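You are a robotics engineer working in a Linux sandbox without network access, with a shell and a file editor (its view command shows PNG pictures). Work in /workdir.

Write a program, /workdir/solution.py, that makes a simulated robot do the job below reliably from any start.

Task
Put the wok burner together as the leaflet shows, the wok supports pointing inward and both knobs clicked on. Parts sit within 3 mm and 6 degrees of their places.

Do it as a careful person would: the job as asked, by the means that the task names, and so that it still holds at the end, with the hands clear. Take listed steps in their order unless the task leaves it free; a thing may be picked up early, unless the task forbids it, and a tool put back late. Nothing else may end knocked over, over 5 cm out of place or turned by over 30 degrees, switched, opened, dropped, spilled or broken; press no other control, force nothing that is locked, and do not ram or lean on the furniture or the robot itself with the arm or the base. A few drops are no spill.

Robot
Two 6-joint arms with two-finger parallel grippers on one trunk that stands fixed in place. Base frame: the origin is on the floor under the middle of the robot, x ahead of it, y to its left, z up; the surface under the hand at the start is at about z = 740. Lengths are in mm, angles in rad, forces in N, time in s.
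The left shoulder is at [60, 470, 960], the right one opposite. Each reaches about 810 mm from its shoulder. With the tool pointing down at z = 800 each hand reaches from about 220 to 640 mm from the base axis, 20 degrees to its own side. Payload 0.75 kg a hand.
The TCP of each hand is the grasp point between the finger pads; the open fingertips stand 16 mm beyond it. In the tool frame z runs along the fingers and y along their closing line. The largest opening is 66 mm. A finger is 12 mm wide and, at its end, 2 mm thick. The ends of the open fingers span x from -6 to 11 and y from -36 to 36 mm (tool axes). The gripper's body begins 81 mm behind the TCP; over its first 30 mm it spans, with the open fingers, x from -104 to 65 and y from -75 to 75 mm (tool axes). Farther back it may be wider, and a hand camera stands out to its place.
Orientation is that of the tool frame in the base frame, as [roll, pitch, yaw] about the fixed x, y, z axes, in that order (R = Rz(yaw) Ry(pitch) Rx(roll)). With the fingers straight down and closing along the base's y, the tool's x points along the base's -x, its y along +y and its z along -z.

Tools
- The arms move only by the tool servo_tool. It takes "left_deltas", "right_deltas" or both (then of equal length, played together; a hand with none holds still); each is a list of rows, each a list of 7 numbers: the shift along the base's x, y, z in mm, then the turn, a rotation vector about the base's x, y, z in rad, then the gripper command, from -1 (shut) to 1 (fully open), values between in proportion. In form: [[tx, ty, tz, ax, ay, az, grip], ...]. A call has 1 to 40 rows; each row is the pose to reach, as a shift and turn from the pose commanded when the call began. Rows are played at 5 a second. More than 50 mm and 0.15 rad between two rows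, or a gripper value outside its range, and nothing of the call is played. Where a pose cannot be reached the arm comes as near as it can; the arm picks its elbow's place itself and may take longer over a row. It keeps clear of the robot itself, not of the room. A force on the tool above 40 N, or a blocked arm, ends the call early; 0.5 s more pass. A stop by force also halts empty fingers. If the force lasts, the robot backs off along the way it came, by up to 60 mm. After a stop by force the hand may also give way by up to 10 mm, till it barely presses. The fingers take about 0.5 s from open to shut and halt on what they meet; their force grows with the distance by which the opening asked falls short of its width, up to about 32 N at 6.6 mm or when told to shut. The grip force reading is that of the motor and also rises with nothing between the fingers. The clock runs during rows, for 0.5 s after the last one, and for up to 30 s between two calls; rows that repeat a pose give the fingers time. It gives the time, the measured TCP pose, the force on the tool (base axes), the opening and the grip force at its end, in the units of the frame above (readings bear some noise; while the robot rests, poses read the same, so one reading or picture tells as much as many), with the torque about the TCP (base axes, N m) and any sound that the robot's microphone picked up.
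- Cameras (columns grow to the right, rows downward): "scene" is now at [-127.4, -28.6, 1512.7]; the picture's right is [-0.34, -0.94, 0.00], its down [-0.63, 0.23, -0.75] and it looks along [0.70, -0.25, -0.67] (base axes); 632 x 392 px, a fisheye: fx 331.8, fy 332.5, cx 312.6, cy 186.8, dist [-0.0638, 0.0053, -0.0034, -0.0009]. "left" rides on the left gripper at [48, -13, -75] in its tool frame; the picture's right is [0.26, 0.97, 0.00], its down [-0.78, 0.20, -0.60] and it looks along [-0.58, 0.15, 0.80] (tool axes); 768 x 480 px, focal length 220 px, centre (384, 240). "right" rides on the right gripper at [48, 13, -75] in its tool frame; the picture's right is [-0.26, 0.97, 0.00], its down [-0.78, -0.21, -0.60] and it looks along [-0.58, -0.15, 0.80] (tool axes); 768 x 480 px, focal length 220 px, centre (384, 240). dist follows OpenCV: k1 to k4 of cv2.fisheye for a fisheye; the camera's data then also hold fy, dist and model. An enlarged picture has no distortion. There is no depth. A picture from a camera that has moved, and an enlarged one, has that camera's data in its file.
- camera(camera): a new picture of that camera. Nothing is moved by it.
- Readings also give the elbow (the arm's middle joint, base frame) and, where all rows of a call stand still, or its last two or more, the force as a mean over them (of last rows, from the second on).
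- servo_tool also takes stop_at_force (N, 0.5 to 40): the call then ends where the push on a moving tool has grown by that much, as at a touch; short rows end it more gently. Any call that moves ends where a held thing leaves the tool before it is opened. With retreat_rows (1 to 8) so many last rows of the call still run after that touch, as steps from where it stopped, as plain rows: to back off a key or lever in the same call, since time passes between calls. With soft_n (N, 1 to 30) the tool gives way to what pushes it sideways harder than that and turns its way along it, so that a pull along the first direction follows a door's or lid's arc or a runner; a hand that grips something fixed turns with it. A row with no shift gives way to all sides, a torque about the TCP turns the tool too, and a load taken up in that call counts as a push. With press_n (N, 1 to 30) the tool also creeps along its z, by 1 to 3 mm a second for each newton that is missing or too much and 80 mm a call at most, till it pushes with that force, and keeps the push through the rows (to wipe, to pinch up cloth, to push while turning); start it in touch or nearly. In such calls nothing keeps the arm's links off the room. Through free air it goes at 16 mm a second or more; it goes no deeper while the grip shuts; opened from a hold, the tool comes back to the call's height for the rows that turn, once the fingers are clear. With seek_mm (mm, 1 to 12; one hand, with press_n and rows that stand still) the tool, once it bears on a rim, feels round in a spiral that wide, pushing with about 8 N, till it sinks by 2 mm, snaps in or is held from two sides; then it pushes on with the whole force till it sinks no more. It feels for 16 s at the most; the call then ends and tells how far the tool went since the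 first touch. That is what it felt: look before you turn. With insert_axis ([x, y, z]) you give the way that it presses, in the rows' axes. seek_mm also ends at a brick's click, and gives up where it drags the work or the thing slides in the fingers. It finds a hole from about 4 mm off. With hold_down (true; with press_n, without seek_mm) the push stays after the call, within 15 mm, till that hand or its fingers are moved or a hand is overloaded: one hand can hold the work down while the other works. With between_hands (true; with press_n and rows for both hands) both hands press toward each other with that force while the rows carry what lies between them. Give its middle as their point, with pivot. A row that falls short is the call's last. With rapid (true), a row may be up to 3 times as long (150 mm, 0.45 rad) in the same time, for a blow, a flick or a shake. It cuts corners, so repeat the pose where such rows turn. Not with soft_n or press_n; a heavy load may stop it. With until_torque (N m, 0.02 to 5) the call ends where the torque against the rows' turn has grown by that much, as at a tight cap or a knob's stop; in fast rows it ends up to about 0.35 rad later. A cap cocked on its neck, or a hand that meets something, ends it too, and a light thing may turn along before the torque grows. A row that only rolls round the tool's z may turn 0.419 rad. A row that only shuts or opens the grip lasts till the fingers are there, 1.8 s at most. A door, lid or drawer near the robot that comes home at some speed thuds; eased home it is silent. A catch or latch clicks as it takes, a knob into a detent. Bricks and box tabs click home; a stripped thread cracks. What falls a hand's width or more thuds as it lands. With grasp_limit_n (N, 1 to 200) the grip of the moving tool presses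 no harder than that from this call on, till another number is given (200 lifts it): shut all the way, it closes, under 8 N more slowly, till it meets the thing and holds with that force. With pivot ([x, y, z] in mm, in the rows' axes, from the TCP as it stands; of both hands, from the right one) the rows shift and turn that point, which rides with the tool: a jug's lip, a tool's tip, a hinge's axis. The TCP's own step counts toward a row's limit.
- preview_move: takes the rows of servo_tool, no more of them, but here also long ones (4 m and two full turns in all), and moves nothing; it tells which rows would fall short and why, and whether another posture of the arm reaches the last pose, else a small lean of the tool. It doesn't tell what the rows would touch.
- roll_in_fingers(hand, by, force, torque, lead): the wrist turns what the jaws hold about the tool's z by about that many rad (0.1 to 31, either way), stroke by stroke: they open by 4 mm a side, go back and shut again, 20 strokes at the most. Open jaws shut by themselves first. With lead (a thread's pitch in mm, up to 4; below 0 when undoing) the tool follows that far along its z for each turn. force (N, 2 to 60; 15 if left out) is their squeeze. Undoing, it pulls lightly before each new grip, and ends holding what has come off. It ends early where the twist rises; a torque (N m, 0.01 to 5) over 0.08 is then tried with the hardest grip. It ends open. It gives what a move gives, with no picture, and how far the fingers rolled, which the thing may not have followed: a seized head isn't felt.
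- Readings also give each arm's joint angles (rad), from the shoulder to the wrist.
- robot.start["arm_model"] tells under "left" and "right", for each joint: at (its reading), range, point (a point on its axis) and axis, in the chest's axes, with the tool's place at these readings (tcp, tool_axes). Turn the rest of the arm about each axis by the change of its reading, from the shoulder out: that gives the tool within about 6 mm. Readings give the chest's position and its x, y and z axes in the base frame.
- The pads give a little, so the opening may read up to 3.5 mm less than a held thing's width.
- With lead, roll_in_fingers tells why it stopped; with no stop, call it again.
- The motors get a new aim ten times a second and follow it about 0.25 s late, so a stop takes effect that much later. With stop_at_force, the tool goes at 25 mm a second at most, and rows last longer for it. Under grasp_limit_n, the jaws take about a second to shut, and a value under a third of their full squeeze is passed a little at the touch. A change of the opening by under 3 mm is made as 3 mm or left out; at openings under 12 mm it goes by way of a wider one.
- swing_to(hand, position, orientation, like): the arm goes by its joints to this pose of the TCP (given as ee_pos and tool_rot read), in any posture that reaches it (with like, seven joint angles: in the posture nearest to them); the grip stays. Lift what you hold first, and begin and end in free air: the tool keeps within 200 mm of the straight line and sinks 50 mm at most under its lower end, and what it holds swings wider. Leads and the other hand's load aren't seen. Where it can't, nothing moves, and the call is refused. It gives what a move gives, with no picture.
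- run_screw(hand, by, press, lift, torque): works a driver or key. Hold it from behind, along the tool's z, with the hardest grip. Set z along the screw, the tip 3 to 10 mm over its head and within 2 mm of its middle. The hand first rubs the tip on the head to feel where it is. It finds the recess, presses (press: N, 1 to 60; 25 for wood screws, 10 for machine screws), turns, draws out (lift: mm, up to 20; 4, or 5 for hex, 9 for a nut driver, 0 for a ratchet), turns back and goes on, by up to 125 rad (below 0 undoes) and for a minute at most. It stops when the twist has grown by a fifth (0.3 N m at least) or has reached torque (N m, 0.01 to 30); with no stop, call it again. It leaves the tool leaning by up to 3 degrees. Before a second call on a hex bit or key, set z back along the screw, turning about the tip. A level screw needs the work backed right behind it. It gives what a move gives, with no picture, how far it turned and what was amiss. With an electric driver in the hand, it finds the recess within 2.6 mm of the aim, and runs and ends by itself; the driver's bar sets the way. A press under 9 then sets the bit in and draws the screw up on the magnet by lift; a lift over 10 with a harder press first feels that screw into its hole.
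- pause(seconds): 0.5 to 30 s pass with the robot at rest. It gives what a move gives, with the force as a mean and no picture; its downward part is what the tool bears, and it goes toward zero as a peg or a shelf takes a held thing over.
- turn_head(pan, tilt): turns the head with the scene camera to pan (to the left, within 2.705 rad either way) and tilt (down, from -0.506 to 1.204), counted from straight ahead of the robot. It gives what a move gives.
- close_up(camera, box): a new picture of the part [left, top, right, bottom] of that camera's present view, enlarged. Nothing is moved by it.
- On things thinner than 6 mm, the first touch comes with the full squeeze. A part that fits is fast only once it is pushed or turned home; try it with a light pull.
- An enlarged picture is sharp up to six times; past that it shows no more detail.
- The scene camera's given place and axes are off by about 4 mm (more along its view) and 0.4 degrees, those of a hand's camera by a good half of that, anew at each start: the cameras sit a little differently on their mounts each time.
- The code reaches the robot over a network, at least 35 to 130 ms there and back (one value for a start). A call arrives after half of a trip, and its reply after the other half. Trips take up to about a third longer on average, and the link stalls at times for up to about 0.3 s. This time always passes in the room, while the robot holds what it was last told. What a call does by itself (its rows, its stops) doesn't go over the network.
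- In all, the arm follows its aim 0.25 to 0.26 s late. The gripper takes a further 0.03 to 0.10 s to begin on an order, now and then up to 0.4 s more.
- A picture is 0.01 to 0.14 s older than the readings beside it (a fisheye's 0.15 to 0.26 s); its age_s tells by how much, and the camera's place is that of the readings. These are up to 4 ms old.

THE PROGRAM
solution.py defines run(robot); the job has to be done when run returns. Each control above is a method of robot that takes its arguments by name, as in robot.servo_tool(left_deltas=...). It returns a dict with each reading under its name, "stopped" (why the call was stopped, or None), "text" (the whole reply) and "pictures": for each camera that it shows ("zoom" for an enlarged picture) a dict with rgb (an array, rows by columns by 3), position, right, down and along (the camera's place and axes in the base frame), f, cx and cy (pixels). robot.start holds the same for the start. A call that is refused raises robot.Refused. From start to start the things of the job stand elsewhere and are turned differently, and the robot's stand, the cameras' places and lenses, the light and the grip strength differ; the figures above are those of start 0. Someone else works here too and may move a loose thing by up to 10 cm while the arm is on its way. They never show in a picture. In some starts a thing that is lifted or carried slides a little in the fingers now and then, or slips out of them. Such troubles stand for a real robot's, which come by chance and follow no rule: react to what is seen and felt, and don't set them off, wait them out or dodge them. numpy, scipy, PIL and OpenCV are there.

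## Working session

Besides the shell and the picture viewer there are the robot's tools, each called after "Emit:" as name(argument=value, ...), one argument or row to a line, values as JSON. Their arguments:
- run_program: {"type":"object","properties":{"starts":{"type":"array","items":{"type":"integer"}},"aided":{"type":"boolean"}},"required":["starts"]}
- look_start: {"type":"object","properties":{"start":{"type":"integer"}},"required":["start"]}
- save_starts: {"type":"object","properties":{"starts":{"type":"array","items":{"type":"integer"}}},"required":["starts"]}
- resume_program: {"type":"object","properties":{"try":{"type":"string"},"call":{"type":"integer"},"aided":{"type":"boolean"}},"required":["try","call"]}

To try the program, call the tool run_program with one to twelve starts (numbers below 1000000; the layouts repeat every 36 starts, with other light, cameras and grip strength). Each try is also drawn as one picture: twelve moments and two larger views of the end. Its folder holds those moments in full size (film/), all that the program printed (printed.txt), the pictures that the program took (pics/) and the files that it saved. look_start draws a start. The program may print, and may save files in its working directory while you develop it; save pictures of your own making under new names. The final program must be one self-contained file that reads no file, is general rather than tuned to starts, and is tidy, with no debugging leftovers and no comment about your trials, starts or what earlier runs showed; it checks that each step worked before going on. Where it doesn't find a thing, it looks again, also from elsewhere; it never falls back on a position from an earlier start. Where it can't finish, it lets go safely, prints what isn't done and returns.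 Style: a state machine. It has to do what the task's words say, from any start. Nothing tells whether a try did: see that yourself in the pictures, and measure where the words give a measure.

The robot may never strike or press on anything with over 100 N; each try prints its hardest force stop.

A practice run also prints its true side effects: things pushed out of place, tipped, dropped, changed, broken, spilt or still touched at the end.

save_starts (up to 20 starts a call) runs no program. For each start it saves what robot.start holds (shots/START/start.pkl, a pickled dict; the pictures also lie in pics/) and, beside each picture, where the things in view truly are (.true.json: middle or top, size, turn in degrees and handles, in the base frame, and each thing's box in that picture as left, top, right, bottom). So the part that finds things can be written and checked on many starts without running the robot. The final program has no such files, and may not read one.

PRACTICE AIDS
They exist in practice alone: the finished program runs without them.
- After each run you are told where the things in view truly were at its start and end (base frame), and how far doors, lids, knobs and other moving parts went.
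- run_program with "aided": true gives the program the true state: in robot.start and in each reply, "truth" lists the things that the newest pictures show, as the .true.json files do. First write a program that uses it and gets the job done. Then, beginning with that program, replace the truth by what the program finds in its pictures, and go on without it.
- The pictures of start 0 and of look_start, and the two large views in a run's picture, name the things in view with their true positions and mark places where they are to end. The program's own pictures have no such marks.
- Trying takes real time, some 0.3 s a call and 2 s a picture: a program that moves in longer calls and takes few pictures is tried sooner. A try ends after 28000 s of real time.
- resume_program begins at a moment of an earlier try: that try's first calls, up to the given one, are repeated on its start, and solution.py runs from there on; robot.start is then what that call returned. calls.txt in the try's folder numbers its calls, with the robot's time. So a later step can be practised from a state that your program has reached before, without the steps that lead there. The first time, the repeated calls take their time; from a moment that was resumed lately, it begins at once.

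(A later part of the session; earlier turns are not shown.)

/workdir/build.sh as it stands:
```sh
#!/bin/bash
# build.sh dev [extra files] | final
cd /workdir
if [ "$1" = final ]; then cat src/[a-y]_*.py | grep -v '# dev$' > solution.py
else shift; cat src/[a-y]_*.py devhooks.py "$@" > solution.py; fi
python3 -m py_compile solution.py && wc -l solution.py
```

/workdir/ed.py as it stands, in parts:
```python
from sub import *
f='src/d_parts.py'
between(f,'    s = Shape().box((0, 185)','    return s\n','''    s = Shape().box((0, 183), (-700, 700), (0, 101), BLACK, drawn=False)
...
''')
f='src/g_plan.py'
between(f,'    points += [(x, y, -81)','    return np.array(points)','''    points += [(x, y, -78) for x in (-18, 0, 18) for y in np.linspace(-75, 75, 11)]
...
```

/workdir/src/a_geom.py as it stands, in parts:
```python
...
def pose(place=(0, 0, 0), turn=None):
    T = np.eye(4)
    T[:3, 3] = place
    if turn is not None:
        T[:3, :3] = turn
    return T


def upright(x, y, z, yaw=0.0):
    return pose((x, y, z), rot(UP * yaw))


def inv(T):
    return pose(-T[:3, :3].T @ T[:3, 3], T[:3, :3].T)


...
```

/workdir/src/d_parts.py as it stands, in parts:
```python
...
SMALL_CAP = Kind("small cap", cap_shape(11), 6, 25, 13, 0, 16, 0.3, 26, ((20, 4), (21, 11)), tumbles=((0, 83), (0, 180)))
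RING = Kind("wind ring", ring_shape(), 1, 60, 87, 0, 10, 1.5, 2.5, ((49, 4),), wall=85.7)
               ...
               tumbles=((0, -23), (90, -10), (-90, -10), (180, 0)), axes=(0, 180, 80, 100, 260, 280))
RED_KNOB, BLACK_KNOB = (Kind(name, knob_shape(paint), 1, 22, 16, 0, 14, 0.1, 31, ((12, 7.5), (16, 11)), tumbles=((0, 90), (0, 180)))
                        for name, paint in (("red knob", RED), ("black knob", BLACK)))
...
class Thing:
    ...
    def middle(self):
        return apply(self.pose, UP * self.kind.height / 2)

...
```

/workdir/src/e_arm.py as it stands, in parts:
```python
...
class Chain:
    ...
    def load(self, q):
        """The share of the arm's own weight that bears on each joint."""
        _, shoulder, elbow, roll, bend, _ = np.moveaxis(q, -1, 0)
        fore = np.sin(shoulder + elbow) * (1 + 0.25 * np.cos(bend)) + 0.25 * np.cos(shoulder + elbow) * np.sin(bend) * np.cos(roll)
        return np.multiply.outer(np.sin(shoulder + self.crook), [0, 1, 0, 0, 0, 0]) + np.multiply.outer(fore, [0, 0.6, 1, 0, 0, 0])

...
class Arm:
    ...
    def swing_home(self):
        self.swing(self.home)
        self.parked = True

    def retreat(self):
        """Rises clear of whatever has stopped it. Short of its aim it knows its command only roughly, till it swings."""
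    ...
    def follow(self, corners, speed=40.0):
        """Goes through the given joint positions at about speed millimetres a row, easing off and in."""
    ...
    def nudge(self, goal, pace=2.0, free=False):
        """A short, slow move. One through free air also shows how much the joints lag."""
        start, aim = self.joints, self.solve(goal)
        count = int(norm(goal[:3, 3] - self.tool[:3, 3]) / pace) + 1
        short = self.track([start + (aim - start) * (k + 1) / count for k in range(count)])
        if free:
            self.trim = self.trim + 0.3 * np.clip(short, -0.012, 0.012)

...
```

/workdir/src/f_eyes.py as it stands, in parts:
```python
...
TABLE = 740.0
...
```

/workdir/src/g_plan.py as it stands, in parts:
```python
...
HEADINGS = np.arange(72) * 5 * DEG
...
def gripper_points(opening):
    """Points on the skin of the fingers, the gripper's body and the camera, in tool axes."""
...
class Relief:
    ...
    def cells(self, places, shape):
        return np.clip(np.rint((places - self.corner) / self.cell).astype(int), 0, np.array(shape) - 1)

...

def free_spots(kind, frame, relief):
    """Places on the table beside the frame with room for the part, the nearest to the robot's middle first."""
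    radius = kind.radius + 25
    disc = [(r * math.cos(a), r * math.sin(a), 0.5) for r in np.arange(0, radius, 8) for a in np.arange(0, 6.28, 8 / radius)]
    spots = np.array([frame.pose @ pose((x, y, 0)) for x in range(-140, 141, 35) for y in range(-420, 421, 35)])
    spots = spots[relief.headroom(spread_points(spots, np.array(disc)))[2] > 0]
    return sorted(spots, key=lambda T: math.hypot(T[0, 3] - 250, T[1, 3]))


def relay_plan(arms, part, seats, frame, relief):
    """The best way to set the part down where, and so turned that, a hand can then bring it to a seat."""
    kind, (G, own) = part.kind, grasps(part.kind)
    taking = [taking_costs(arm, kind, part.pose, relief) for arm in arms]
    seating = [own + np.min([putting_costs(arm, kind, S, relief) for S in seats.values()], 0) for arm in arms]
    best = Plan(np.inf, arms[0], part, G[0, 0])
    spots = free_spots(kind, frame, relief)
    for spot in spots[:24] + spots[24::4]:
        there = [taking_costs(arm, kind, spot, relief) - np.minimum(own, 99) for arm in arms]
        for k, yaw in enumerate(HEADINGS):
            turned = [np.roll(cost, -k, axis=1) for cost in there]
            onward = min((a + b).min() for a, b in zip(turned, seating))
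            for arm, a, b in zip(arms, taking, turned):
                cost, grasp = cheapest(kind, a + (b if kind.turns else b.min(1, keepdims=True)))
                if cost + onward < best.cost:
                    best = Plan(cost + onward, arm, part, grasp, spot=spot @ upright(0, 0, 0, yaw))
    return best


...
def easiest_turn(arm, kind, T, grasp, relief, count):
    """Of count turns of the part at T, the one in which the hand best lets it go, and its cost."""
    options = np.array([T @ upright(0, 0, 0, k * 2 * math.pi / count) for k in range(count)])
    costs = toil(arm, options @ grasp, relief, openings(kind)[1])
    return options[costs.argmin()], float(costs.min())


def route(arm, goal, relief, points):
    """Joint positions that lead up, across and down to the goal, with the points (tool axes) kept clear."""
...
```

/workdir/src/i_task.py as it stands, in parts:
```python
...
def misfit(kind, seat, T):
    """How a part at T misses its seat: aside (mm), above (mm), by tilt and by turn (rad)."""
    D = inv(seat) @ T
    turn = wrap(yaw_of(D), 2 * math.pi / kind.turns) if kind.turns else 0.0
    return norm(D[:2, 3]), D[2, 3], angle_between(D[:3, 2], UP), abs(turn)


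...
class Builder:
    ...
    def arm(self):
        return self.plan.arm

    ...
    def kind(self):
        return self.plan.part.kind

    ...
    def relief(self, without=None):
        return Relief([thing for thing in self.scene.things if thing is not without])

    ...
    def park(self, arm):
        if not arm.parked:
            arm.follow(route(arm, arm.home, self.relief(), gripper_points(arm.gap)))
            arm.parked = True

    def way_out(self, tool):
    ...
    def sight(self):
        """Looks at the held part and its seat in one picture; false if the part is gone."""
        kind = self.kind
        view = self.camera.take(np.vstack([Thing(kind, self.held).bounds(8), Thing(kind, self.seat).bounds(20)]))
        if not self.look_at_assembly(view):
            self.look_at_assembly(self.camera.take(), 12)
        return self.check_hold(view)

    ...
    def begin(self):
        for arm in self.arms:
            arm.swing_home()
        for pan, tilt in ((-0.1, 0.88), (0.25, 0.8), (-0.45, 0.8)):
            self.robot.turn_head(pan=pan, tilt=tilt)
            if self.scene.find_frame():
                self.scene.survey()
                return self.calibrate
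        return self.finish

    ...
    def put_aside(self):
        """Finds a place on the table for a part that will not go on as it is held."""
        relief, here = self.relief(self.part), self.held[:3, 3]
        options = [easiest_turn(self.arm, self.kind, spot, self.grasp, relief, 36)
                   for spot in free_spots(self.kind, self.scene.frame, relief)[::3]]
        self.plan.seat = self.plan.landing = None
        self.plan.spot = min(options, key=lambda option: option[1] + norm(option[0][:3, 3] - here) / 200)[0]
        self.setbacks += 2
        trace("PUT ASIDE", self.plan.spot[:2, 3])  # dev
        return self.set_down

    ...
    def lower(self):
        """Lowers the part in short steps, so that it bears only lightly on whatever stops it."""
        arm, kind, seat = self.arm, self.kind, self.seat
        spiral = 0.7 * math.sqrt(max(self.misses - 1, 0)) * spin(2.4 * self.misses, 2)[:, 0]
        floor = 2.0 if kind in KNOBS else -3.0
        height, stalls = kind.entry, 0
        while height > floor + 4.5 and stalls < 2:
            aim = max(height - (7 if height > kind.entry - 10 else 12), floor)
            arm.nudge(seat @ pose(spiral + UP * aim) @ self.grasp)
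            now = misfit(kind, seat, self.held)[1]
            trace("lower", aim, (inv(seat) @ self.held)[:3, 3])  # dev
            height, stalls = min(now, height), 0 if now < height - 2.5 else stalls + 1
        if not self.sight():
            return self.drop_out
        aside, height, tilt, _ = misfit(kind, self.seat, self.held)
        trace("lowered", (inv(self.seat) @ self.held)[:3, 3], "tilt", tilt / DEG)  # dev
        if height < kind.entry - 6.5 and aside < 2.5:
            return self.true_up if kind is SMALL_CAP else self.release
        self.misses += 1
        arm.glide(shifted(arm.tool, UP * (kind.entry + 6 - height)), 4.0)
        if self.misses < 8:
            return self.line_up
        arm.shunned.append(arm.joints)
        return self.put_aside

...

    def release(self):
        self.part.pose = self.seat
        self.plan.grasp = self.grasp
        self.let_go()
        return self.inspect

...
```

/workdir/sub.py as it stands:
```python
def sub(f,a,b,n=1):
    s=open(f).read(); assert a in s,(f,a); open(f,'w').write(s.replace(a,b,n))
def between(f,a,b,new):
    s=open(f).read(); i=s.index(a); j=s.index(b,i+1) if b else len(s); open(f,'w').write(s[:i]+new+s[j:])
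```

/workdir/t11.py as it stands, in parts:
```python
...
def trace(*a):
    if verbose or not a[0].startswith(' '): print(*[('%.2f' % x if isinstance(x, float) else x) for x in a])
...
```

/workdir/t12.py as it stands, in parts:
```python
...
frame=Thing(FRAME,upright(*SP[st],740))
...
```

```bash
cd /workdir && python3 - <<'E'
import pickle, numpy as np
np.set_printoptions(precision=1, suppress=True, linewidth=200)
L=pickle.load(open('runs/019_start1/log.pkl','rb'))['moves']
n=0
for m in L:
    if m['side']=='left' and ('line_up' in m['by'] or 'lower' in m['by'] or 'carry' in m['by']):
        n+=1
        if n<26: print(m['by'][1:], 'q',np.round(m['end'],2)*100, 'want',(m['aim']-m['start'])*1e3,'short',(m['aim']-m['end'])*1e3,'cmd-end',(m['cmd']-m['end'])*1e3,'trim',m['trim']*1e3)
E
```

```text
['travel', 'carry'] q [-112.   95.   87.  -29.   82.   66.] want [-136.8  156.2 -405.1 -983.6  108.5 1793.4] short [ -0.9 -18.9  36.5 -11.4 -23.4   4.8] cmd-end [ -3.9 -34.5  34.5 -10.5 -33.4  16.5] trim [0. 0. 0. 0. 0. 0.]
['line_up', 'run'] q [-112.   95.   90.  -28.   76.   69.] want [  4.8 -12.7  77.1 -11.6 -95.6  46.8] short [ -2.   -7.2  41.6 -12.  -25.2   9.7] cmd-end [  1.  -70.   39.6 -10.9 -35.5  21.6] trim [0. 0. 0. 0. 0. 0.]
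['line_up', 'run'] q [-112.   95.   91.  -29.   74.   70.] want [  1.3 -12.1  51.5 -22.2 -27.2  20.4] short [ -0.5  -4.4  28.8 -10.9 -10.7   2.6] cmd-end [  1.9 -69.3  30.4 -13.5 -24.6  17.4] trim [-0.6 -2.2  3.6 -3.6 -3.6  2.9]
['line_up', 'run'] q [-111.   95.   92.  -32.   74.   72.] want [  5.6 -11.4  43.9 -34.5 -16.6  26.5] short [-0.3 -4.2 26.6 -4.6 -8.9  1.7] cmd-end [  2.  -70.4  31.8 -10.8 -26.   17.3] trim [-0.7 -3.5  7.2 -6.9 -6.8  3.7]
['line_up', 'run'] q [-111.   94.   92.  -33.   74.   73.] want [  5.4  -6.8  35.2 -27.  -11.3  21.8] short [ 0.7 -1.4 21.  -3.4 -3.2  2.6] cmd-end [  2.8 -68.8  29.8 -11.2 -22.9  18.8] trim [-0.8 -4.8 10.8 -8.3 -9.5  4.2]
['line_up', 'run'] q [-110.   94.   93.  -35.   74.   75.] want [  5.9  -8.4  39.  -29.1 -16.2  25.9] short [  0.5  -3.2  26.2  -8.5 -11.    5.9] cmd-end [  2.9 -71.   38.6 -17.6 -31.6  23. ] trim [ -0.6  -5.2  14.4  -9.3 -10.4   5. ]
['line_up', 'run'] q [-110.   94.   94.  -37.   73.   77.] want [  4.2  -9.4  42.5 -27.2 -23.   26.9] short [ -1.3  -3.7  18.2  -7.3 -10.8   4.6] cmd-end [  1.2 -72.5  34.2 -19.1 -34.7  23.5] trim [ -0.5  -6.1  18.  -11.8 -13.7   6.8]
['lower', 'run'] q [-110.   96.   96.  -39.   71.   79.] want [ -0.6  13.2  23.9 -20.2 -30.6  22.3] short [-1.9 -3.3  8.2  1.5 -2.1  1.4] cmd-end [ -5.7 -26.2  27.8 -12.6 -29.2  21.7] trim [ -0.9  -7.2  21.6 -14.  -17.    8.1]
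['lower', 'run'] q [-110.   96.   96.  -39.   70.   79.] want [ -2.2   6.4  10.4  -4.9 -12.8   9.6] short [-1.7  3.5  9.9 -1.5 -5.3  6.8] cmd-end [ -5.6 -19.4  29.6 -15.6 -32.4  27.2] trim [ -0.9  -7.2  21.6 -14.  -17.    8.1]
['lower', 'run'] q [-110.   96.   96.  -39.   69.   79.] want [-1.7  3.5  9.9 -1.5 -5.3  6.8] short [-1.3  3.9  7.1  1.6  1.   7. ] cmd-end [ -5.1 -18.9  26.8 -12.5 -26.2  27.4] trim [ -0.9  -7.2  21.6 -14.  -17.    8.1]
['glide', 'lower'] q [-110.   96.   94.  -38.   72.   76.] want [  0.  -13.7  -3.5   9.3  16.  -12. ] short [-0.8 -9.1  8.8 -0.  -8.5  8.2] cmd-end [ -4.2 -79.2  12.2  -9.1 -26.7  22.6] trim [ -0.9  -7.2  21.6 -14.  -17.    8.1]
['lower', 'run'] q [-110.   96.   95.  -39.   70.   77.] want [ -1.8 -13.5  41.9 -21.6 -48.4  31.5] short [ -2.8  -6.   16.5  -5.5 -16.1  19. ] cmd-end [ -6.6 -76.   36.1 -19.5 -43.3  39.6] trim [ -0.9  -7.2  21.6 -14.  -17.    8.1]
['lower', 'run'] q [-110.   96.   97.  -40.   68.   78.] want [ -2.8   3.7  18.8 -12.5 -26.8  27.8] short [-3.5  2.1  4.5 -2.1 -6.7 14.1] cmd-end [ -7.3 -20.8  24.2 -16.2 -34.   34.7] trim [ -0.9  -7.2  21.6 -14.  -17.    8.1]
['travel', 'carry'] q [-116.   86.   85.   13.  129.  -50.] want [ -889.9  -140.1    -2.2   249.6    24.8 -1835. ] short [  0.7 -16.9  22.8   5.8 -12.3  -6. ] cmd-end [ -2.3 -26.4   6.7   9.4  -8.3  -9. ] trim [0. 0. 0. 0. 0. 0.]
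['line_up', 'run'] q [-115.   89.   86.   13.  126.  -49.] want [  5.5   2.   57.4   6.1 -60.7   6.9] short [ -3.7 -23.   36.9   6.7 -24.3 -10.5] cmd-end [ -0.7 -32.5  36.9  10.3 -29.3  -7.5] trim [0. 0. 0. 0. 0. 0.]
['line_up', 'run'] q [-116.   85.   94.   16.  118.  -52.] want [ -11.8  -66.5  121.6   35.8 -106.7  -41.7] short [ -0.  -21.   34.8  10.5 -17.4  -9.7] cmd-end [ -4.2 -79.3  38.3  16.3 -26.1 -15.8] trim [-1.1 -3.6  3.6  2.  -3.6 -3.2]
['line_up', 'run'] q [-117.   81.  103.   20.  108.  -56.] want [  -9.2  -64.7  124.6   45.3 -108.2  -41.1] short [  0.3 -18.3  27.7   5.6 -13.8  -0.7] cmd-end [ -3.8 -76.   31.2  11.6 -22.6  -6.8] trim [-1.1 -3.6  3.6  2.  -3.6 -3.2]
['line_up', 'run'] q [-118.   80.  103.   20.  108.  -56.] want [  0.  -23.7  38.9   8.  -19.3  -4.4] short [  0.5 -18.6  30.9   7.8 -15.5  -3. ] cmd-end [ -3.4 -79.8  38.   15.5 -27.9  -9.4] trim [-1.  -7.2  7.2  3.7 -7.2 -3.4]
['line_up', 'run'] q [-118.   79.  105.   20.  107.  -56.] want [  0.  -21.1  36.2   9.8 -17.5  -4.9] short [ 0.1 -3.2 10.2  2.9  3.  -4.7] cmd-end [ -3.2 -68.   21.   13.  -13.  -11.9] trim [ -0.9 -10.8  10.8   6.  -10.8  -4.3]
['line_up', 'run'] q [-117.   79.  105.   20.  107.  -56.] want [ 0.7 -7.3 19.3  0.  -3.8 -4. ] short [-3.7 -2.1  9.2  0.9  0.1 -4.4] cmd-end [ -1.6 -67.8  23.   14.1 -15.  -13. ] trim [ -0.8 -11.8  13.9   6.9  -9.9  -5.7]
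['lower', 'run'] q [-117.   79.  107.   22.  104.  -57.] want [ -3.7  11.3  22.5   2.8 -26.3  -9.1] short [ -1.5   7.5   9.7 -10.7   2.6   0.7] cmd-end [ -6.4 -14.   26.3   0.4 -12.6  -9.3] trim [ -2.  -12.4  16.6   7.1  -9.8  -7. ]
['lower', 'run'] q [-117.   80.  107.   21.  104.  -56.] want [ -1.2   7.5   9.7 -10.3   2.6   0.5] short [-0.4 -2.6  2.4 -1.2 -1.3 -5.1] cmd-end [ -5.3 -24.1  19.1   4.9  -7.5  -9.1] trim [ -2.  -12.4  16.6   7.1  -9.8  -7. ]
['lower', 'run'] q [-117.   81.  108.   20.  103.  -57.] want [ -0.7   7.4  10.8   0.5 -19.5  -8.3] short [-2.3  0.1  6.7  5.2 -7.7 -4.6] cmd-end [ -7.2 -21.5  23.4  16.4 -22.8 -14.6] trim [ -2.  -12.4  16.6   7.1  -9.8  -7. ]
['lower', 'run'] q [-117.   81.  108.   20.  102.  -57.] want [ -1.8   8.6  12.9   6.7 -22.1  -7.3] short [ -1.8   6.4  10.2   4.6 -15.9  -4.4] cmd-end [ -6.8 -15.1  26.9  15.8 -31.  -14.3] trim [ -2.  -12.4  16.6   7.1  -9.8  -7. ]
['lower', 'run'] q [-117.   81.  108.   20.  102.  -57.] want [ -2.3   6.4  10.2   4.6 -15.9  -4.4] short [ -2.3   6.6   9.2   5.  -14.7  -6.4] cmd-end [ -7.2 -15.   25.9  16.2 -29.8 -16.3] trim [ -2.  -12.4  16.6   7.1  -9.8  -7. ]
```

```bash
cd /workdir && cat sub.py && python3 - <<'E'
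from sub import *
sub('src/i_task.py', '''            arm.follow(route(arm, arm.home, self.relief(), gripper_points(arm.gap)))
            arm.parked = True
''', '''            arm.follow(route(arm, arm.home, self.relief(), gripper_points(arm.gap)))
            arm.swing_home()
''')
sub('src/i_task.py', '''        for arm in self.arms:
            if not arm.parked:
                arm.retreat()
''', '''        for arm in self.arms:
            if arm.parked:
                arm.swing_home()          # a stop resets the commanded poses of both arms
            else:
                arm.retreat()
''')
sub('src/i_task.py', '''            return self.true_up if kind is SMALL_CAP else self.release
''', '''            return {SMALL_CAP: self.true_up, RING: self.centre}.get(kind, self.release)
''')
sub('src/i_task.py', '''    def release(self):
''', '''    def centre(self):
        """The ring has play between its stops, and is slid to their middle."""
        for _ in range(4):
            if misfit(RING, self.seat, self.held)[0] < 1.1:
                break
            self.arm.nudge(self.seat @ self.grasp)
            if not self.sight():
                return self.drop_out
            trace("centre", (inv(self.seat) @ self.held)[:3, 3])  # dev
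        return self.release

    def release(self):
''')
sub('src/i_task.py', '''        options = [easiest_turn(self.arm, self.kind, spot, self.grasp, relief, 36)
                   for spot in free_spots(self.kind, self.scene.frame, relief)[::3]]
''', '''        options = [easiest_turn(self.arm, self.kind, spot, self.grasp, relief, 36)
                   for spot in free_spots(self.kind, self.scene.frame, relief, 40)]
''')
between('src/g_plan.py', 'def free_spots(', 'def relay_plan(', '''def free_spots(kind, frame, relief, count):
    """Up to count places on the table with the most room for the part, the nearest to the robot's middle first."""
    spots = np.array([frame.pose @ pose((x, y, 0)) for x in range(-140, 141, 35) for y in range(-420, 421, 35)])
    bare = cv2.distanceTransform((relief.layers[0] < TABLE + 0.5).astype(np.uint8), cv2.DIST_L2, 5) * relief.cell
    room = bare[tuple(relief.cells(spots[:, :2, 3], bare.shape).T)]
    spots = spots[room >= min(kind.radius + 30, np.sort(room)[-4])]
    spots = sorted(spots, key=lambda T: math.hypot(T[0, 3] - 250, T[1, 3]))
    return [spots[k] for k in np.unique((np.linspace(0, 1, count) ** 2 * (len(spots) - 1)).astype(int))]


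''')
sub('src/g_plan.py', '''    spots = free_spots(kind, frame, relief)
    for spot in spots[:24] + spots[24::4]:
''', '''    for spot in free_spots(kind, frame, relief, 48):
''')
sub('src/g_plan.py', '''    spots = free_spots(kind, frame, relief)
    places = np.array([spot @ upright(0, 0, 0, yaw) @ rest for rest in kind.rests
                       for spot in spots[::len(spots) // 12 + 1] for yaw in HEADINGS[::4]])
''', '''    spots = free_spots(kind, frame, relief, 13)
    places = np.array([spot @ upright(0, 0, 0, yaw) @ rest for rest in kind.rests for spot in spots for yaw in HEADINGS[::4]])
''')
E
cat t5.py; sed -n 1,40p t12.py
```

```text
def sub(f,a,b,n=1):
    s=open(f).read(); assert a in s,(f,a); open(f,'w').write(s.replace(a,b,n))
def between(f,a,b,new):
    s=open(f).read(); i=s.index(a); j=s.index(b,i+1) if b else len(s); open(f,'w').write(s[:i]+new+s[j:])
from dev import *
FR={0:(456,-95),1:(406,-145),2:(406,-145),3:(506,-45),4:(406,-45),5:(406,-95),6:(456,-95),7:(456,-95),8:(456,5),9:(506,5),10:(456,-95),11:(506,-45),12:(456,5),13:(506,-95),14:(406,-45),15:(456,-145),16:(506,-95),17:(406,-145),18:(406,-145),19:(406,-45)}
class R: pass
for st in map(int,sys.argv[1:]):
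    r=R(); r.start=pickle.load(open(f'shots/{st}/start.pkl','rb')); arms=[Arm(r,s) for s in SIDES]; t0=time.time()
    tr=truths(st); parts=[truething(t) for t in tr if t['name'] in NAMES]; F=upright(FR[st][0]+.5,FR[st][1],740)
    fixed=[Thing(FRAME,F),Thing(LEAFLET,F@upright(260,0,0)),Thing(SURROUNDINGS,F),Thing(PLATFORM,upright(0,0,740))]
    H=F@upright(0,0,28,math.pi/2)
    line=[]
    for kind in STEPS:
        seats=seats_of(kind,F,H)
        while True:
            opts=[]
            for p in parts:
                if p.kind is kind and p.seat is None:
                    rel=Relief(fixed+[q for q in parts if q is not p])
                    for a in arms:
                        tk=taking_costs(a,kind,p.pose,rel)
                        for i,S in enumerate(seats):
                            if any(q.kind is kind and q.seat==i for q in parts): continue
                            pc=putting_costs(a,kind,S,rel); c=tk+pc; j=np.unravel_index(c.argmin(),c.shape); opts.append((c.min(),p,a,i,j,tk.min(),(pc+grasps(kind)[1]).min()))
            if not opts: break
            c,p,a,i,j,tk,_=min(opts,key=lambda o:o[0])
            if c>3: line.append('%s%s%.0f:%.1f'%(kind.name.split()[-1][0].upper() if kind not in(LARGE_CAP,) else 'L',a.side[0],math.degrees(LEANS[j[0]%len(LEANS)]),c)+('(%.1f,%.1f)'%(min(o[5] for o in opts if o[1] is p),min(o[6] for o in opts if o[3]==i)) if c>4.5 else '')+('@%.0f,%.0f'%tuple(p.pose[:2,3])))
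            p.pose,p.seat=seats[i],i
    print(st,F[:2,3].round(),len(parts),' '.join(line),'%.0fs'%(time.time()-t0),flush=True)
# righting planner on random fallen poses
from dev import *
import dev
dev.trace=lambda *a:None
st=int(sys.argv[1]); s=pickle.load(open(f'shots/{st}/start.pkl','rb'))
class R: start=s
arms=[Arm(R,k) for k in SIDES]
tr=truths(st); parts=[truething(t) for t in tr if t['name'] in NAMES]
SP={0:(456,-95),6:(456,-95),7:(456,-95),10:(456,-95),1:(406,-145),2:(406,-145),17:(406,-145),18:(406,-145),3:(506,-45),11:(506,-45),4:(406,-45),14:(406,-45),19:(406,-45),5:(406,-95),8:(456,5),12:(456,5),9:(506,5),13:(506,-95),16:(506,-95),15:(456,-145)}
frame=Thing(FRAME,upright(*SP[st],740))
fixed=[frame,Thing(SURROUNDINGS,frame.pose),Thing(PLATFORM,upright(0,0,740)),Thing(LEAFLET,frame.pose@pose((240,0,0)))]
rng=np.random.default_rng(st)
for kind in (HEAD,SMALL_CAP,SUPPORT,RED_KNOB):
    rest=[p for p in parts if STEPS.index(p.kind)>=STEPS.index(kind)]
    for r in kind.rests[1:]:
      for rep in range(2):
        c=[p for p in rest if p.kind is kind]; p0=c[rng.integers(len(c))]
        p=Thing(kind,upright(*p0.pose[:2,3],740,rng.uniform(0,6.3))@r); relief=Relief(fixed+[q for q in rest if q is not p0]); out=''
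        t0=time.time()
        for k in range(4):
            pl=righting_plan(arms,p,frame,relief)
            lean=lambda T:np.degrees(np.arctan2(-T[2,0],-T[2,2]))
            out+=' | %.1f %s pick %.0f put %.0f slack %.0f at %s'%(pl.cost,pl.arm.side,lean(p.pose@pl.grasp),lean(pl.spot@pl.grasp),angle_between(pl.spot[:3,2],pl.landing[:3,2])/DEG,pl.landing[:2,3].round())
            if not np.isfinite(pl.cost): break
            p.pose=pl.landing
            if p.stands: break
        print(kind.name,r[2,:3].round(1),p0.pose[:2,3].round(),out,'%.0fs'%(time.time()-t0))
```

```bash
cd /workdir && python3 - <<'E'
from sub import *
sub('src/g_plan.py', 'np.sort(room)[-4])', 'room.max() - 10)')
sub('src/d_parts.py', "((12, 7.5), (16, 11)), tumbles=((0, 90), (0, 180)))", "((12, 7.5), (16, 11)), tumbles=((0, 90),))")
E
./build.sh dev && cat dev.py | head -30 && timeout 500 python3 t12.py 0 | cut -c1-250
```

```text
2012 solution.py
import glob, pickle, json, time, sys
for f in sorted(glob.glob('/workdir/src/[a-y]_*.py')): exec(compile(open(f).read(),f,'exec'))
from mont import mont
np.set_printoptions(precision=2,suppress=True,linewidth=200)
def loadpic(f):
    d=json.load(open(f.replace('.png','.json'))); d['rgb']=cv2.imread(f)[:,:,::-1].copy(); return d
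def guess_white(rgb):
    a=rgb[::4,::4].reshape(-1,3).astype(float)+1
    m=(a[:,2]/a[:,0]>0.6)&(a[:,2]/a[:,0]<1.15)&(a.sum(1)>180)
    return np.median(a[m],0)
def mkview(p): 
    v=View(p,guess_white(p['rgb'][:p['rgb'].shape[0]//2])); v.rgb=p['rgb']; return v
def draw(view,bodies,screens=(),k=1,creases=True,crop=None,reach=None):
    im=np.clip(view.image*170,0,255).astype(np.uint8)[:,:,::-1].copy()
    o=np.zeros(2)
    if crop is not None: im=im[crop[1]:crop[3],crop[0]:crop[2]]; o=np.array(crop[:2])
    im=cv2.resize(im,None,fx=k,fy=k,interpolation=cv2.INTER_CUBIC)
    c=Contour(view,bodies,screens,creases)
    ok=np.ones(len(c.points))
    if reach: c.search(reach); ok=agreement(c.offsets,c.merits,np.zeros(len(ok)),1.5)[1]
    for p,r,w in zip(c.pixels,c.rims,ok):
        q=((p-o+0.5)*k-0.5)*16
        cv2.circle(im,(int(q[0]),int(q[1])),12,((0,255,0) if r else (255,255,0)) if w>0.3 else (255,0,255),-1,cv2.LINE_AA,4)
    return im
def loadlog(run):
    L=pickle.load(open(f'/workdir/runs/{run}/log.pkl','rb'))
    for l in L:
        if 'pic' in l: l['pic']['rgb']=cv2.imdecode(l['pic']['rgb'],1)
    return L
NAMES={'enamel drip pan':PAN,'burner head':HEAD,'small flame cap':SMALL_CAP,'large flame cap':LARGE_CAP,'wind ring':RING,'wok support':SUPPORT,'red valve knob':RED_KNOB,'black valve knob':BLACK_KNOB}
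burner head [0.  0.6 0.8] [332. 133.]  | 7.1 left pick 15 put -20 slack 5 at [316. 150.] 1s
burner head [0.  0.6 0.8] [332. 133.]  | 6.8 left pick 40 put 0 slack 0 at [316. 150.] 1s
small cap [-1.   0.   0.1] [ 303. -438.]  | 8.5 right pick -33 put 35 slack 15 at [ 351. -410.] 3s
small cap [-1.   0.   0.1] [ 426. -544.]  | 12.9 right pick 3 put 3 slack 0 at [ 602. -491.] | 8.2 right pick 38 put -30 slack 15 at [ 596. -480.] 5s
small cap [-0.  0. -1.] [ 345. -287.]  | 17.3 right pick -35 put 47 slack 15 at [ 559. -363.] | 8.2 right pick 38 put -30 slack 15 at [ 561. -375.] 2s
small cap [-0.  0. -1.] [ 582. -549.]  | 17.6 right pick 45 put -37 slack 15 at [ 357. -386.] | 8.5 right pick 33 put -35 slack 15 at [ 351. -375.] 2s
wok support [0.4 0.  0.9] [681. 249.]  | 4.9 left pick 28 put 5 slack 0 at [526. 150.] 6s
wok support [0.4 0.  0.9] [681. 249.]  | 6.5 left pick 43 put 15 slack 5 at [561. 150.] 9s
wok support [0.2 1.  0. ] [681. 249.]  | inf left pick 90 put -25 slack 25 at [456. 185.] 7s
wok support [0.2 1.  0. ] [ 470. -447.]  | 9.5 right pick -15 put 55 slack 20 at [ 491. -410.] 8s
wok support [ 0.2 -1.   0. ] [387. 380.]  | 14.6 left pick -10 put 55 slack 25 at [456. 185.] 8s
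wok support [ 0.2 -1.   0. ] [681. 249.]  | inf left pick 90 put -25 slack 25 at [456. 185.] 7s
wok support [ 0.  0. -1.] [ 470. -447.]  | 19.0 right pick -35 put 40 slack 15 at [ 515. -327.] | 9.4 right pick -15 put 55 slack 20 at [ 526. -340.] 14s
wok support [ 0.  0. -1.] [681. 249.]  | 24.6 left pick 30 put 20 slack 10 at [526. 150.] | 19.1 left pick -35 put 40 slack 15 at [441. 176.] | 9.3 left pick -15 put 55 slack 20 at [456. 185.] 20s
red knob [-1.  0.  0.] [358. 268.]  | 8.9 left pick -30 put 45 slack 15 at [386. 220.] 2s
red knob [-1.  0.  0.] [358. 268.]  | 8.9 left pick 45 put -30 slack 15 at [386. 220.] 2s
```

Emit:
run_program(
  starts=[0,6,7,9,11,13,16,17],
)

```text
start 0: the program ran to its end; ended at 758 s after 513 calls; force stops 0; side effects: none; picture: runs/020_start0/film.png
truly, at the start (base frame, mm): enamel drip pan middle [580.0, -329.0, 749.0], turned -90.0 degrees; burner head middle [332.0, 133.0, 767.0], turned 15.0 degrees; small flame cap middle [426.0, -544.0, 752.0], turned -106.0 degrees; small flame cap middle [303.0, -438.0, 752.0], turned 82.0 degrees; small flame cap middle [429.0, -325.0, 752.0], turned 56.0 degrees; small flame cap middle [345.0, -287.0, 752.0], turned 47.0 degrees; small flame cap middle [285.0, 10.0, 752.0], turned 23.0 degrees; small flame cap middle [582.0, -549.0, 752.0], turned -107.0 degrees; large flame cap middle [302.0, -364.0, 752.0], turned -17.0 degrees; wind ring middle [512.0, 157.0, 770.0], turned 174.0 degrees; wok support middle [482.0, -468.0, 757.0], turned 119.0 degrees; wok support middle [713.0, -384.0, 757.0], turned -79.0 degrees; wok support middle [700.0, 264.0, 757.0], turned -141.0 degrees; wok support middle [393.0, 356.0, 757.0], turned 103.0 degrees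; red valve knob middle [358.0, 268.0, 751.0], turned -78.0 degrees; black valve knob middle [302.0, 342.0, 751.0], turned -91.0 degrees
truly, at the end (base frame, mm): enamel drip pan middle [456.0, -94.0, 773.0], turned -61.0 degrees; burner head middle [456.0, -95.0, 794.0], turned 91.0 degrees; small flame cap middle [416.0, -73.0, 818.0], turned -76.0 degrees; small flame cap middle [416.0, -119.0, 818.0], turned 117.0 degrees; small flame cap middle [455.0, -49.0, 818.0], turned 36.0 degrees; small flame cap middle [456.0, -141.0, 818.0], turned 62.0 degrees; small flame cap middle [495.0, -118.0, 818.0], turned 67.0 degrees; small flame cap middle [495.0, -72.0, 818.0], turned -41.0 degrees; large flame cap middle [455.0, -96.0, 818.0], turned -86.0 degrees; wind ring middle [456.0, -94.0, 794.0], turned 110.0 degrees; wok support middle [529.0, -22.0, 827.0], turned 45.0 degrees; wok support middle [528.0, -168.0, 827.0], turned -45.0 degrees; wok support middle [384.0, -167.0, 827.0], turned -135.0 degrees; wok support middle [384.0, -22.0, 827.0], turned 135.0 degrees; red valve knob middle [332.0, -61.0, 782.0], turned -160.0 degrees; black valve knob middle [332.0, -129.0, 782.0], turned 126.0 degrees

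start 6: the program ran to its end; ended at 852 s after 595 calls; force stops 0; side effects: none; picture: runs/020_start6/film.png
truly, at the start (base frame, mm): enamel drip pan middle [537.0, -312.0, 749.0], turned -169.0 degrees; burner head middle [322.0, 97.0, 767.0], turned -83.0 degrees; small flame cap middle [379.0, -319.0, 752.0], turned 99.0 degrees; small flame cap middle [509.0, -467.0, 752.0], turned -130.0 degrees; small flame cap middle [502.0, -567.0, 752.0], turned 12.0 degrees; small flame cap middle [305.0, -428.0, 752.0], turned 110.0 degrees; small flame cap middle [621.0, -143.0, 752.0], turned 2.0 degrees; small flame cap middle [336.0, -251.0, 752.0], turned -132.0 degrees; large flame cap middle [368.0, -381.0, 752.0], turned 14.0 degrees; wind ring middle [556.0, 118.0, 770.0], turned -91.0 degrees; wok support middle [717.0, -549.0, 757.0], turned 105.0 degrees; wok support middle [600.0, -502.0, 757.0], turned 10.0 degrees; wok support middle [651.0, 309.0, 757.0], turned 173.0 degrees; wok support middle [282.0, 294.0, 757.0], turned 58.0 degrees; red valve knob middle [430.0, 131.0, 751.0], turned -64.0 degrees; black valve knob middle [387.0, 297.0, 751.0], turned 170.0 degrees
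truly, at the end (base frame, mm): enamel drip pan middle [456.0, -94.0, 773.0], turned -154.0 degrees; burner head middle [456.0, -95.0, 794.0], turned -149.0 degrees; small flame cap middle [495.0, -71.0, 818.0], turned 43.0 degrees; small flame cap middle [415.0, -73.0, 818.0], turned 0.0 degrees; small flame cap middle [496.0, -117.0, 818.0], turned -168.0 degrees; small flame cap middle [456.0, -141.0, 818.0], turned 171.0 degrees; small flame cap middle [417.0, -118.0, 818.0], turned -95.0 degrees; small flame cap middle [455.0, -49.0, 818.0], turned 157.0 degrees; large flame cap middle [455.0, -95.0, 818.0], turned 45.0 degrees; wind ring middle [456.0, -95.0, 794.0], turned -76.0 degrees; wok support middle [383.0, -167.0, 827.0], turned -135.0 degrees; wok support middle [529.0, -22.0, 827.0], turned 45.0 degrees; wok support middle [383.0, -22.0, 827.0], turned 136.0 degrees; wok support middle [528.0, -168.0, 827.0], turned -45.0 degrees; red valve knob middle [332.0, -61.0, 782.0], turned -60.0 degrees; black valve knob middle [332.0, -129.0, 782.0], turned 49.0 degrees

start 7: the program ran to its end; ended at 780 s after 510 calls; force stops 0; side effects: none; picture: runs/020_start7/film.png
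truly, at the start (base frame, mm): enamel drip pan middle [513.0, -298.0, 749.0], turned -93.0 degrees; burner head middle [331.0, 190.0, 767.0], turned -95.0 degrees; small flame cap middle [394.0, -539.0, 752.0], turned 45.0 degrees; small flame cap middle [290.0, -301.0, 752.0], turned 27.0 degrees; small flame cap middle [404.0, -476.0, 752.0], turned -40.0 degrees; small flame cap middle [384.0, -305.0, 752.0], turned -171.0 degrees; small flame cap middle [268.0, -185.0, 752.0], turned 123.0 degrees; small flame cap middle [286.0, -376.0, 752.0], turned 180.0 degrees; large flame cap middle [760.0, -344.0, 752.0], turned -114.0 degrees; wind ring middle [532.0, 151.0, 770.0], turned 91.0 degrees; wok support middle [490.0, -557.0, 757.0], turned 147.0 degrees; wok support middle [655.0, -564.0, 757.0], turned 106.0 degrees; wok support middle [698.0, 220.0, 757.0], turned -165.0 degrees; wok support middle [503.0, 363.0, 757.0], turned -128.0 degrees; red valve knob middle [316.0, 321.0, 751.0], turned 28.0 degrees; black valve knob middle [374.0, 401.0, 751.0], turned 139.0 degrees
truly, at the end (base frame, mm): enamel drip pan middle [457.0, -96.0, 773.0], turned -68.0 degrees; burner head middle [456.0, -96.0, 794.0], turned -31.0 degrees; small flame cap middle [416.0, -73.0, 819.0], turned 175.0 degrees; small flame cap middle [456.0, -142.0, 818.0], turned 61.0 degrees; small flame cap middle [456.0, -50.0, 818.0], turned 89.0 degrees; small flame cap middle [497.0, -73.0, 818.0], turned -77.0 degrees; small flame cap middle [496.0, -119.0, 818.0], turned 117.0 degrees; small flame cap middle [416.0, -119.0, 819.0], turned -141.0 degrees; large flame cap middle [456.0, -96.0, 818.0], turned 180.0 degrees; wind ring middle [456.0, -95.0, 794.0], turned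 95.0 degrees; wok support middle [528.0, -168.0, 827.0], turned -45.0 degrees; wok support middle [384.0, -168.0, 827.0], turned -135.0 degrees; wok support middle [529.0, -22.0, 827.0], turned 45.0 degrees; wok support middle [383.0, -22.0, 827.0], turned 135.0 degrees; red valve knob middle [332.0, -61.0, 782.0], turned 145.0 degrees; black valve knob middle [332.0, -129.0, 782.0], turned -171.0 degrees

start 9: the program ran to its end; ended at 800 s after 553 calls; force stops 0; side effects: none; picture: runs/020_start9/film.png
truly, at the start (base frame, mm): enamel drip pan middle [632.0, -242.0, 749.0], turned -100.0 degrees; burner head middle [391.0, 204.0, 767.0], turned -80.0 degrees; small flame cap middle [507.0, -362.0, 752.0], turned 5.0 degrees; small flame cap middle [447.0, -231.0, 752.0], turned 71.0 degrees; small flame cap middle [331.0, -212.0, 752.0], turned -146.0 degrees; small flame cap middle [317.0, -88.0, 752.0], turned 90.0 degrees; small flame cap middle [322.0, 86.0, 752.0], turned -176.0 degrees; small flame cap middle [394.0, -234.0, 752.0], turned -111.0 degrees; large flame cap middle [390.0, -322.0, 752.0], turned -52.0 degrees; wind ring middle [586.0, 263.0, 770.0], turned -86.0 degrees; wok support middle [473.0, -418.0, 757.0], turned 15.0 degrees; wok support middle [620.0, -426.0, 757.0], turned -118.0 degrees; wok support middle [577.0, 486.0, 757.0], turned 94.0 degrees; wok support middle [369.0, 330.0, 757.0], turned -3.0 degrees; red valve knob middle [410.0, 484.0, 751.0], turned 140.0 degrees; black valve knob middle [496.0, 404.0, 751.0], turned 114.0 degrees
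truly, at the end (base frame, mm): enamel drip pan middle [506.0, 6.0, 773.0], turned -83.0 degrees; burner head middle [506.0, 5.0, 794.0], turned -152.0 degrees; small flame cap middle [467.0, 29.0, 818.0], turned -12.0 degrees; small flame cap middle [507.0, 50.0, 818.0], turned 17.0 degrees; small flame cap middle [465.0, -17.0, 818.0], turned 147.0 degrees; small flame cap middle [547.0, 27.0, 818.0], turned 133.0 degrees; small flame cap middle [545.0, -20.0, 818.0], turned -134.0 degrees; small flame cap middle [504.0, -41.0, 818.0], turned -20.0 degrees; large flame cap middle [506.0, 5.0, 818.0], turned 56.0 degrees; wind ring middle [508.0, 5.0, 794.0], turned -64.0 degrees; wok support middle [579.0, -67.0, 827.0], turned -46.0 degrees; wok support middle [433.0, -67.0, 827.0], turned -135.0 degrees; wok support middle [434.0, 78.0, 827.0], turned 135.0 degrees; wok support middle [579.0, 78.0, 827.0], turned 45.0 degrees; red valve knob middle [382.0, 39.0, 782.0], turned 100.0 degrees; black valve knob middle [382.0, -29.0, 782.0], turned 103.0 degrees

start 11: the program ran to its end; ended at 839 s after 544 calls; force stops 0; side effects: none; picture: runs/020_start11/film.png
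truly, at the start (base frame, mm): enamel drip pan middle [586.0, -250.0, 749.0], turned -93.0 degrees; burner head middle [441.0, 148.0, 767.0], turned -163.0 degrees; small flame cap middle [334.0, -158.0, 752.0], turned -115.0 degrees; small flame cap middle [550.0, -396.0, 752.0], turned 81.0 degrees; small flame cap middle [609.0, -492.0, 752.0], turned 5.0 degrees; small flame cap middle [458.0, -332.0, 752.0], turned 160.0 degrees; small flame cap middle [319.0, -84.0, 752.0], turned -33.0 degrees; small flame cap middle [604.0, -394.0, 752.0], turned -99.0 degrees; large flame cap middle [337.0, -417.0, 752.0], turned -17.0 degrees; wind ring middle [701.0, 340.0, 770.0], turned -56.0 degrees; wok support middle [354.0, -248.0, 757.0], turned 106.0 degrees; wok support middle [370.0, -520.0, 757.0], turned -132.0 degrees; wok support middle [467.0, 436.0, 757.0], turned -110.0 degrees; wok support middle [496.0, 322.0, 757.0], turned 117.0 degrees; red valve knob middle [376.0, 251.0, 751.0], turned 80.0 degrees; black valve knob middle [333.0, 134.0, 751.0], turned -33.0 degrees
truly, at the end (base frame, mm): enamel drip pan middle [506.0, -44.0, 773.0], turned -72.0 degrees; burner head middle [506.0, -45.0, 794.0], turned -90.0 degrees; small flame cap middle [506.0, -91.0, 818.0], turned -51.0 degrees; small flame cap middle [467.0, -23.0, 818.0], turned 164.0 degrees; small flame cap middle [546.0, -22.0, 818.0], turned 101.0 degrees; small flame cap middle [467.0, -68.0, 818.0], turned -145.0 degrees; small flame cap middle [506.0, 0.0, 818.0], turned 13.0 degrees; small flame cap middle [546.0, -68.0, 818.0], turned -5.0 degrees; large flame cap middle [506.0, -46.0, 818.0], turned 113.0 degrees; wind ring middle [506.0, -44.0, 794.0], turned -68.0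 degrees; wok support middle [579.0, -117.0, 827.0], turned -44.0 degrees; wok support middle [434.0, -118.0, 827.0], turned -135.0 degrees; wok support middle [578.0, 28.0, 827.0], turned 45.0 degrees; wok support middle [433.0, 28.0, 827.0], turned 135.0 degrees; red valve knob middle [382.0, -11.0, 782.0], turned -169.0 degrees; black valve knob middle [382.0, -79.0, 782.0], turned 28.0 degrees

start 13: the program ran to its end; ended at 132 s after 90 calls; force stops 8, the hardest at 40 N; side effects: burner head is still touched; picture: runs/020_start13/film.png
truly, at the start (base frame, mm): enamel drip pan middle [641.0, -319.0, 749.0], turned -104.0 degrees; burner head middle [480.0, 120.0, 767.0], turned -81.0 degrees; small flame cap middle [496.0, -307.0, 752.0], turned 115.0 degrees; small flame cap middle [422.0, -411.0, 752.0], turned 37.0 degrees; small flame cap middle [482.0, -550.0, 752.0], turned -163.0 degrees; small flame cap middle [530.0, -455.0, 752.0], turned -141.0 degrees; small flame cap middle [406.0, -339.0, 752.0], turned -67.0 degrees; small flame cap middle [389.0, -530.0, 752.0], turned 156.0 degrees; large flame cap middle [417.0, -273.0, 752.0], turned 90.0 degrees; wind ring middle [649.0, 122.0, 770.0], turned -176.0 degrees; wok support middle [606.0, -496.0, 757.0], turned -26.0 degrees; wok support middle [735.0, -556.0, 757.0], turned 88.0 degrees; wok support middle [452.0, 356.0, 757.0], turned -111.0 degrees; wok support middle [367.0, 114.0, 757.0], turned 96.0 degrees; red valve knob middle [590.0, 363.0, 751.0], turned -31.0 degrees; black valve knob middle [475.0, 235.0, 751.0], turned -102.0 degrees
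truly, at the end (base frame, mm): enamel drip pan middle [571.0, -144.0, 773.0], turned -85.0 degrees; burner head middle [453.0, -37.0, 826.0], turned -92.0 degrees; small flame cap middle [496.0, -307.0, 752.0], turned 115.0 degrees; small flame cap middle [422.0, -411.0, 752.0], turned 37.0 degrees; small flame cap middle [406.0, -339.0, 752.0], turned -67.0 degrees; large flame cap middle [417.0, -273.0, 752.0], turned 90.0 degrees; wind ring middle [649.0, 122.0, 770.0], turned -176.0 degrees; wok support middle [606.0, -496.0, 757.0], turned -26.0 degrees; wok support middle [735.0, -556.0, 757.0], turned 88.0 degrees; wok support middle [452.0, 356.0, 757.0], turned -111.0 degrees; wok support middle [367.0, 114.0, 757.0], turned 96.0 degrees; red valve knob middle [590.0, 363.0, 751.0], turned -31.0 degrees; black valve knob middle [475.0, 235.0, 751.0], turned -102.0 degrees; burner frame middle [555.0, -147.0, 785.0], turned -80.0 degrees; leaflet middle [892.0, -65.0, 873.0], turned -98.0 degrees
not done: 1 x burner head
not done: 1 x large cap
not done: 6 x small cap
not done: 1 x wind ring
not done: 4 x wok support
not done: 1 x red knob
not done: 1 x black knob

start 16: the program ran to its end; ended at 571 s after 214 calls; force stops 0; side effects: burner head on the floor; picture: runs/020_start16/film.png
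truly, at the start (base frame, mm): enamel drip pan middle [567.0, -321.0, 749.0], turned -90.0 degrees; burner head middle [394.0, 150.0, 767.0], turned -87.0 degrees; small flame cap middle [708.0, -254.0, 752.0], turned -91.0 degrees; small flame cap middle [414.0, -263.0, 752.0], turned -51.0 degrees; small flame cap middle [422.0, -375.0, 752.0], turned -113.0 degrees; small flame cap middle [369.0, -483.0, 752.0], turned 56.0 degrees; small flame cap middle [352.0, -273.0, 752.0], turned 111.0 degrees; small flame cap middle [677.0, -314.0, 752.0], turned -105.0 degrees; large flame cap middle [543.0, -583.0, 752.0], turned -35.0 degrees; wind ring middle [578.0, 155.0, 770.0], turned -105.0 degrees; wok support middle [461.0, -533.0, 757.0], turned 35.0 degrees; wok support middle [740.0, -449.0, 757.0], turned 119.0 degrees; wok support middle [728.0, 314.0, 757.0], turned -37.0 degrees; wok support middle [484.0, 391.0, 757.0], turned -94.0 degrees; red valve knob middle [411.0, 350.0, 751.0], turned 142.0 degrees; black valve knob middle [583.0, 325.0, 751.0], turned -123.0 degrees
truly, at the end (base frame, mm): enamel drip pan middle [505.0, -96.0, 773.0], turned -67.0 degrees; burner head middle [198.0, 423.0, 27.0], turned -138.0 degrees; small flame cap middle [708.0, -254.0, 752.0], turned -91.0 degrees; small flame cap middle [414.0, -263.0, 752.0], turned -51.0 degrees; small flame cap middle [422.0, -375.0, 752.0], turned -113.0 degrees; small flame cap middle [369.0, -483.0, 752.0], turned 56.0 degrees; small flame cap middle [352.0, -273.0, 752.0], turned 111.0 degrees; small flame cap middle [677.0, -314.0, 752.0], turned -105.0 degrees; large flame cap middle [543.0, -583.0, 752.0], turned -35.0 degrees; wind ring middle [578.0, 155.0, 770.0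], turned -105.0 degrees; wok support middle [461.0, -533.0, 757.0], turned 35.0 degrees; wok support middle [740.0, -449.0, 757.0], turned 119.0 degrees; wok support middle [728.0, 314.0, 757.0], turned -37.0 degrees; wok support middle [484.0, 391.0, 757.0], turned -94.0 degrees; red valve knob middle [411.0, 350.0, 751.0], turned 142.0 degrees; black valve knob middle [583.0, 325.0, 751.0], turned -123.0 degrees
not done: 1 x burner head
not done: 1 x large cap
not done: 6 x small cap
not done: 1 x wind ring
not done: 4 x wok support
not done: 1 x red knob
not done: 1 x black knob

start 17: the program ran to its end; ended at 1038 s after 619 calls; force stops 0; side effects: none; picture: runs/020_start17/film.png
truly, at the start (base frame, mm): enamel drip pan middle [483.0, -382.0, 749.0], turned -90.0 degrees; burner head middle [280.0, 92.0, 767.0], turned -94.0 degrees; small flame cap middle [291.0, -4.0, 752.0], turned -87.0 degrees; small flame cap middle [356.0, -618.0, 752.0], turned -124.0 degrees; small flame cap middle [351.0, -551.0, 752.0], turned -69.0 degrees; small flame cap middle [432.0, -495.0, 752.0], turned 56.0 degrees; small flame cap middle [501.0, -538.0, 752.0], turned 106.0 degrees; small flame cap middle [355.0, -317.0, 752.0], turned -69.0 degrees; large flame cap middle [209.0, -250.0, 752.0], turned -141.0 degrees; wind ring middle [474.0, 108.0, 770.0], turned 90.0 degrees; wok support middle [232.0, -503.0, 757.0], turned 128.0 degrees; wok support middle [334.0, -414.0, 757.0], turned -90.0 degrees; wok support middle [666.0, 267.0, 757.0], turned 137.0 degrees; wok support middle [477.0, 321.0, 757.0], turned 173.0 degrees; red valve knob middle [278.0, 230.0, 751.0], turned 139.0 degrees; black valve knob middle [260.0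, 320.0, 751.0], turned 36.0 degrees
truly, at the end (base frame, mm): enamel drip pan middle [407.0, -145.0, 773.0], turned -71.0 degrees; burner head middle [406.0, -144.0, 794.0], turned -151.0 degrees; small flame cap middle [405.0, -190.0, 818.0], turned -129.0 degrees; small flame cap middle [407.0, -98.0, 818.0], turned 175.0 degrees; small flame cap middle [447.0, -122.0, 818.0], turned -16.0 degrees; small flame cap middle [446.0, -168.0, 818.0], turned 60.0 degrees; small flame cap middle [367.0, -121.0, 819.0], turned 120.0 degrees; small flame cap middle [367.0, -167.0, 819.0], turned -35.0 degrees; large flame cap middle [406.0, -145.0, 818.0], turned 91.0 degrees; wind ring middle [406.0, -145.0, 794.0], turned 94.0 degrees; wok support middle [479.0, -218.0, 827.0], turned -45.0 degrees; wok support middle [479.0, -73.0, 827.0], turned 45.0 degrees; wok support middle [334.0, -73.0, 827.0], turned 135.0 degrees; wok support middle [334.0, -217.0, 827.0], turned -135.0 degrees; red valve knob middle [282.0, -111.0, 782.0], turned -126.0 degrees; black valve knob middle [282.0, -179.0, 783.0], turned 96.0 degrees
not done: 1 x black knob
```

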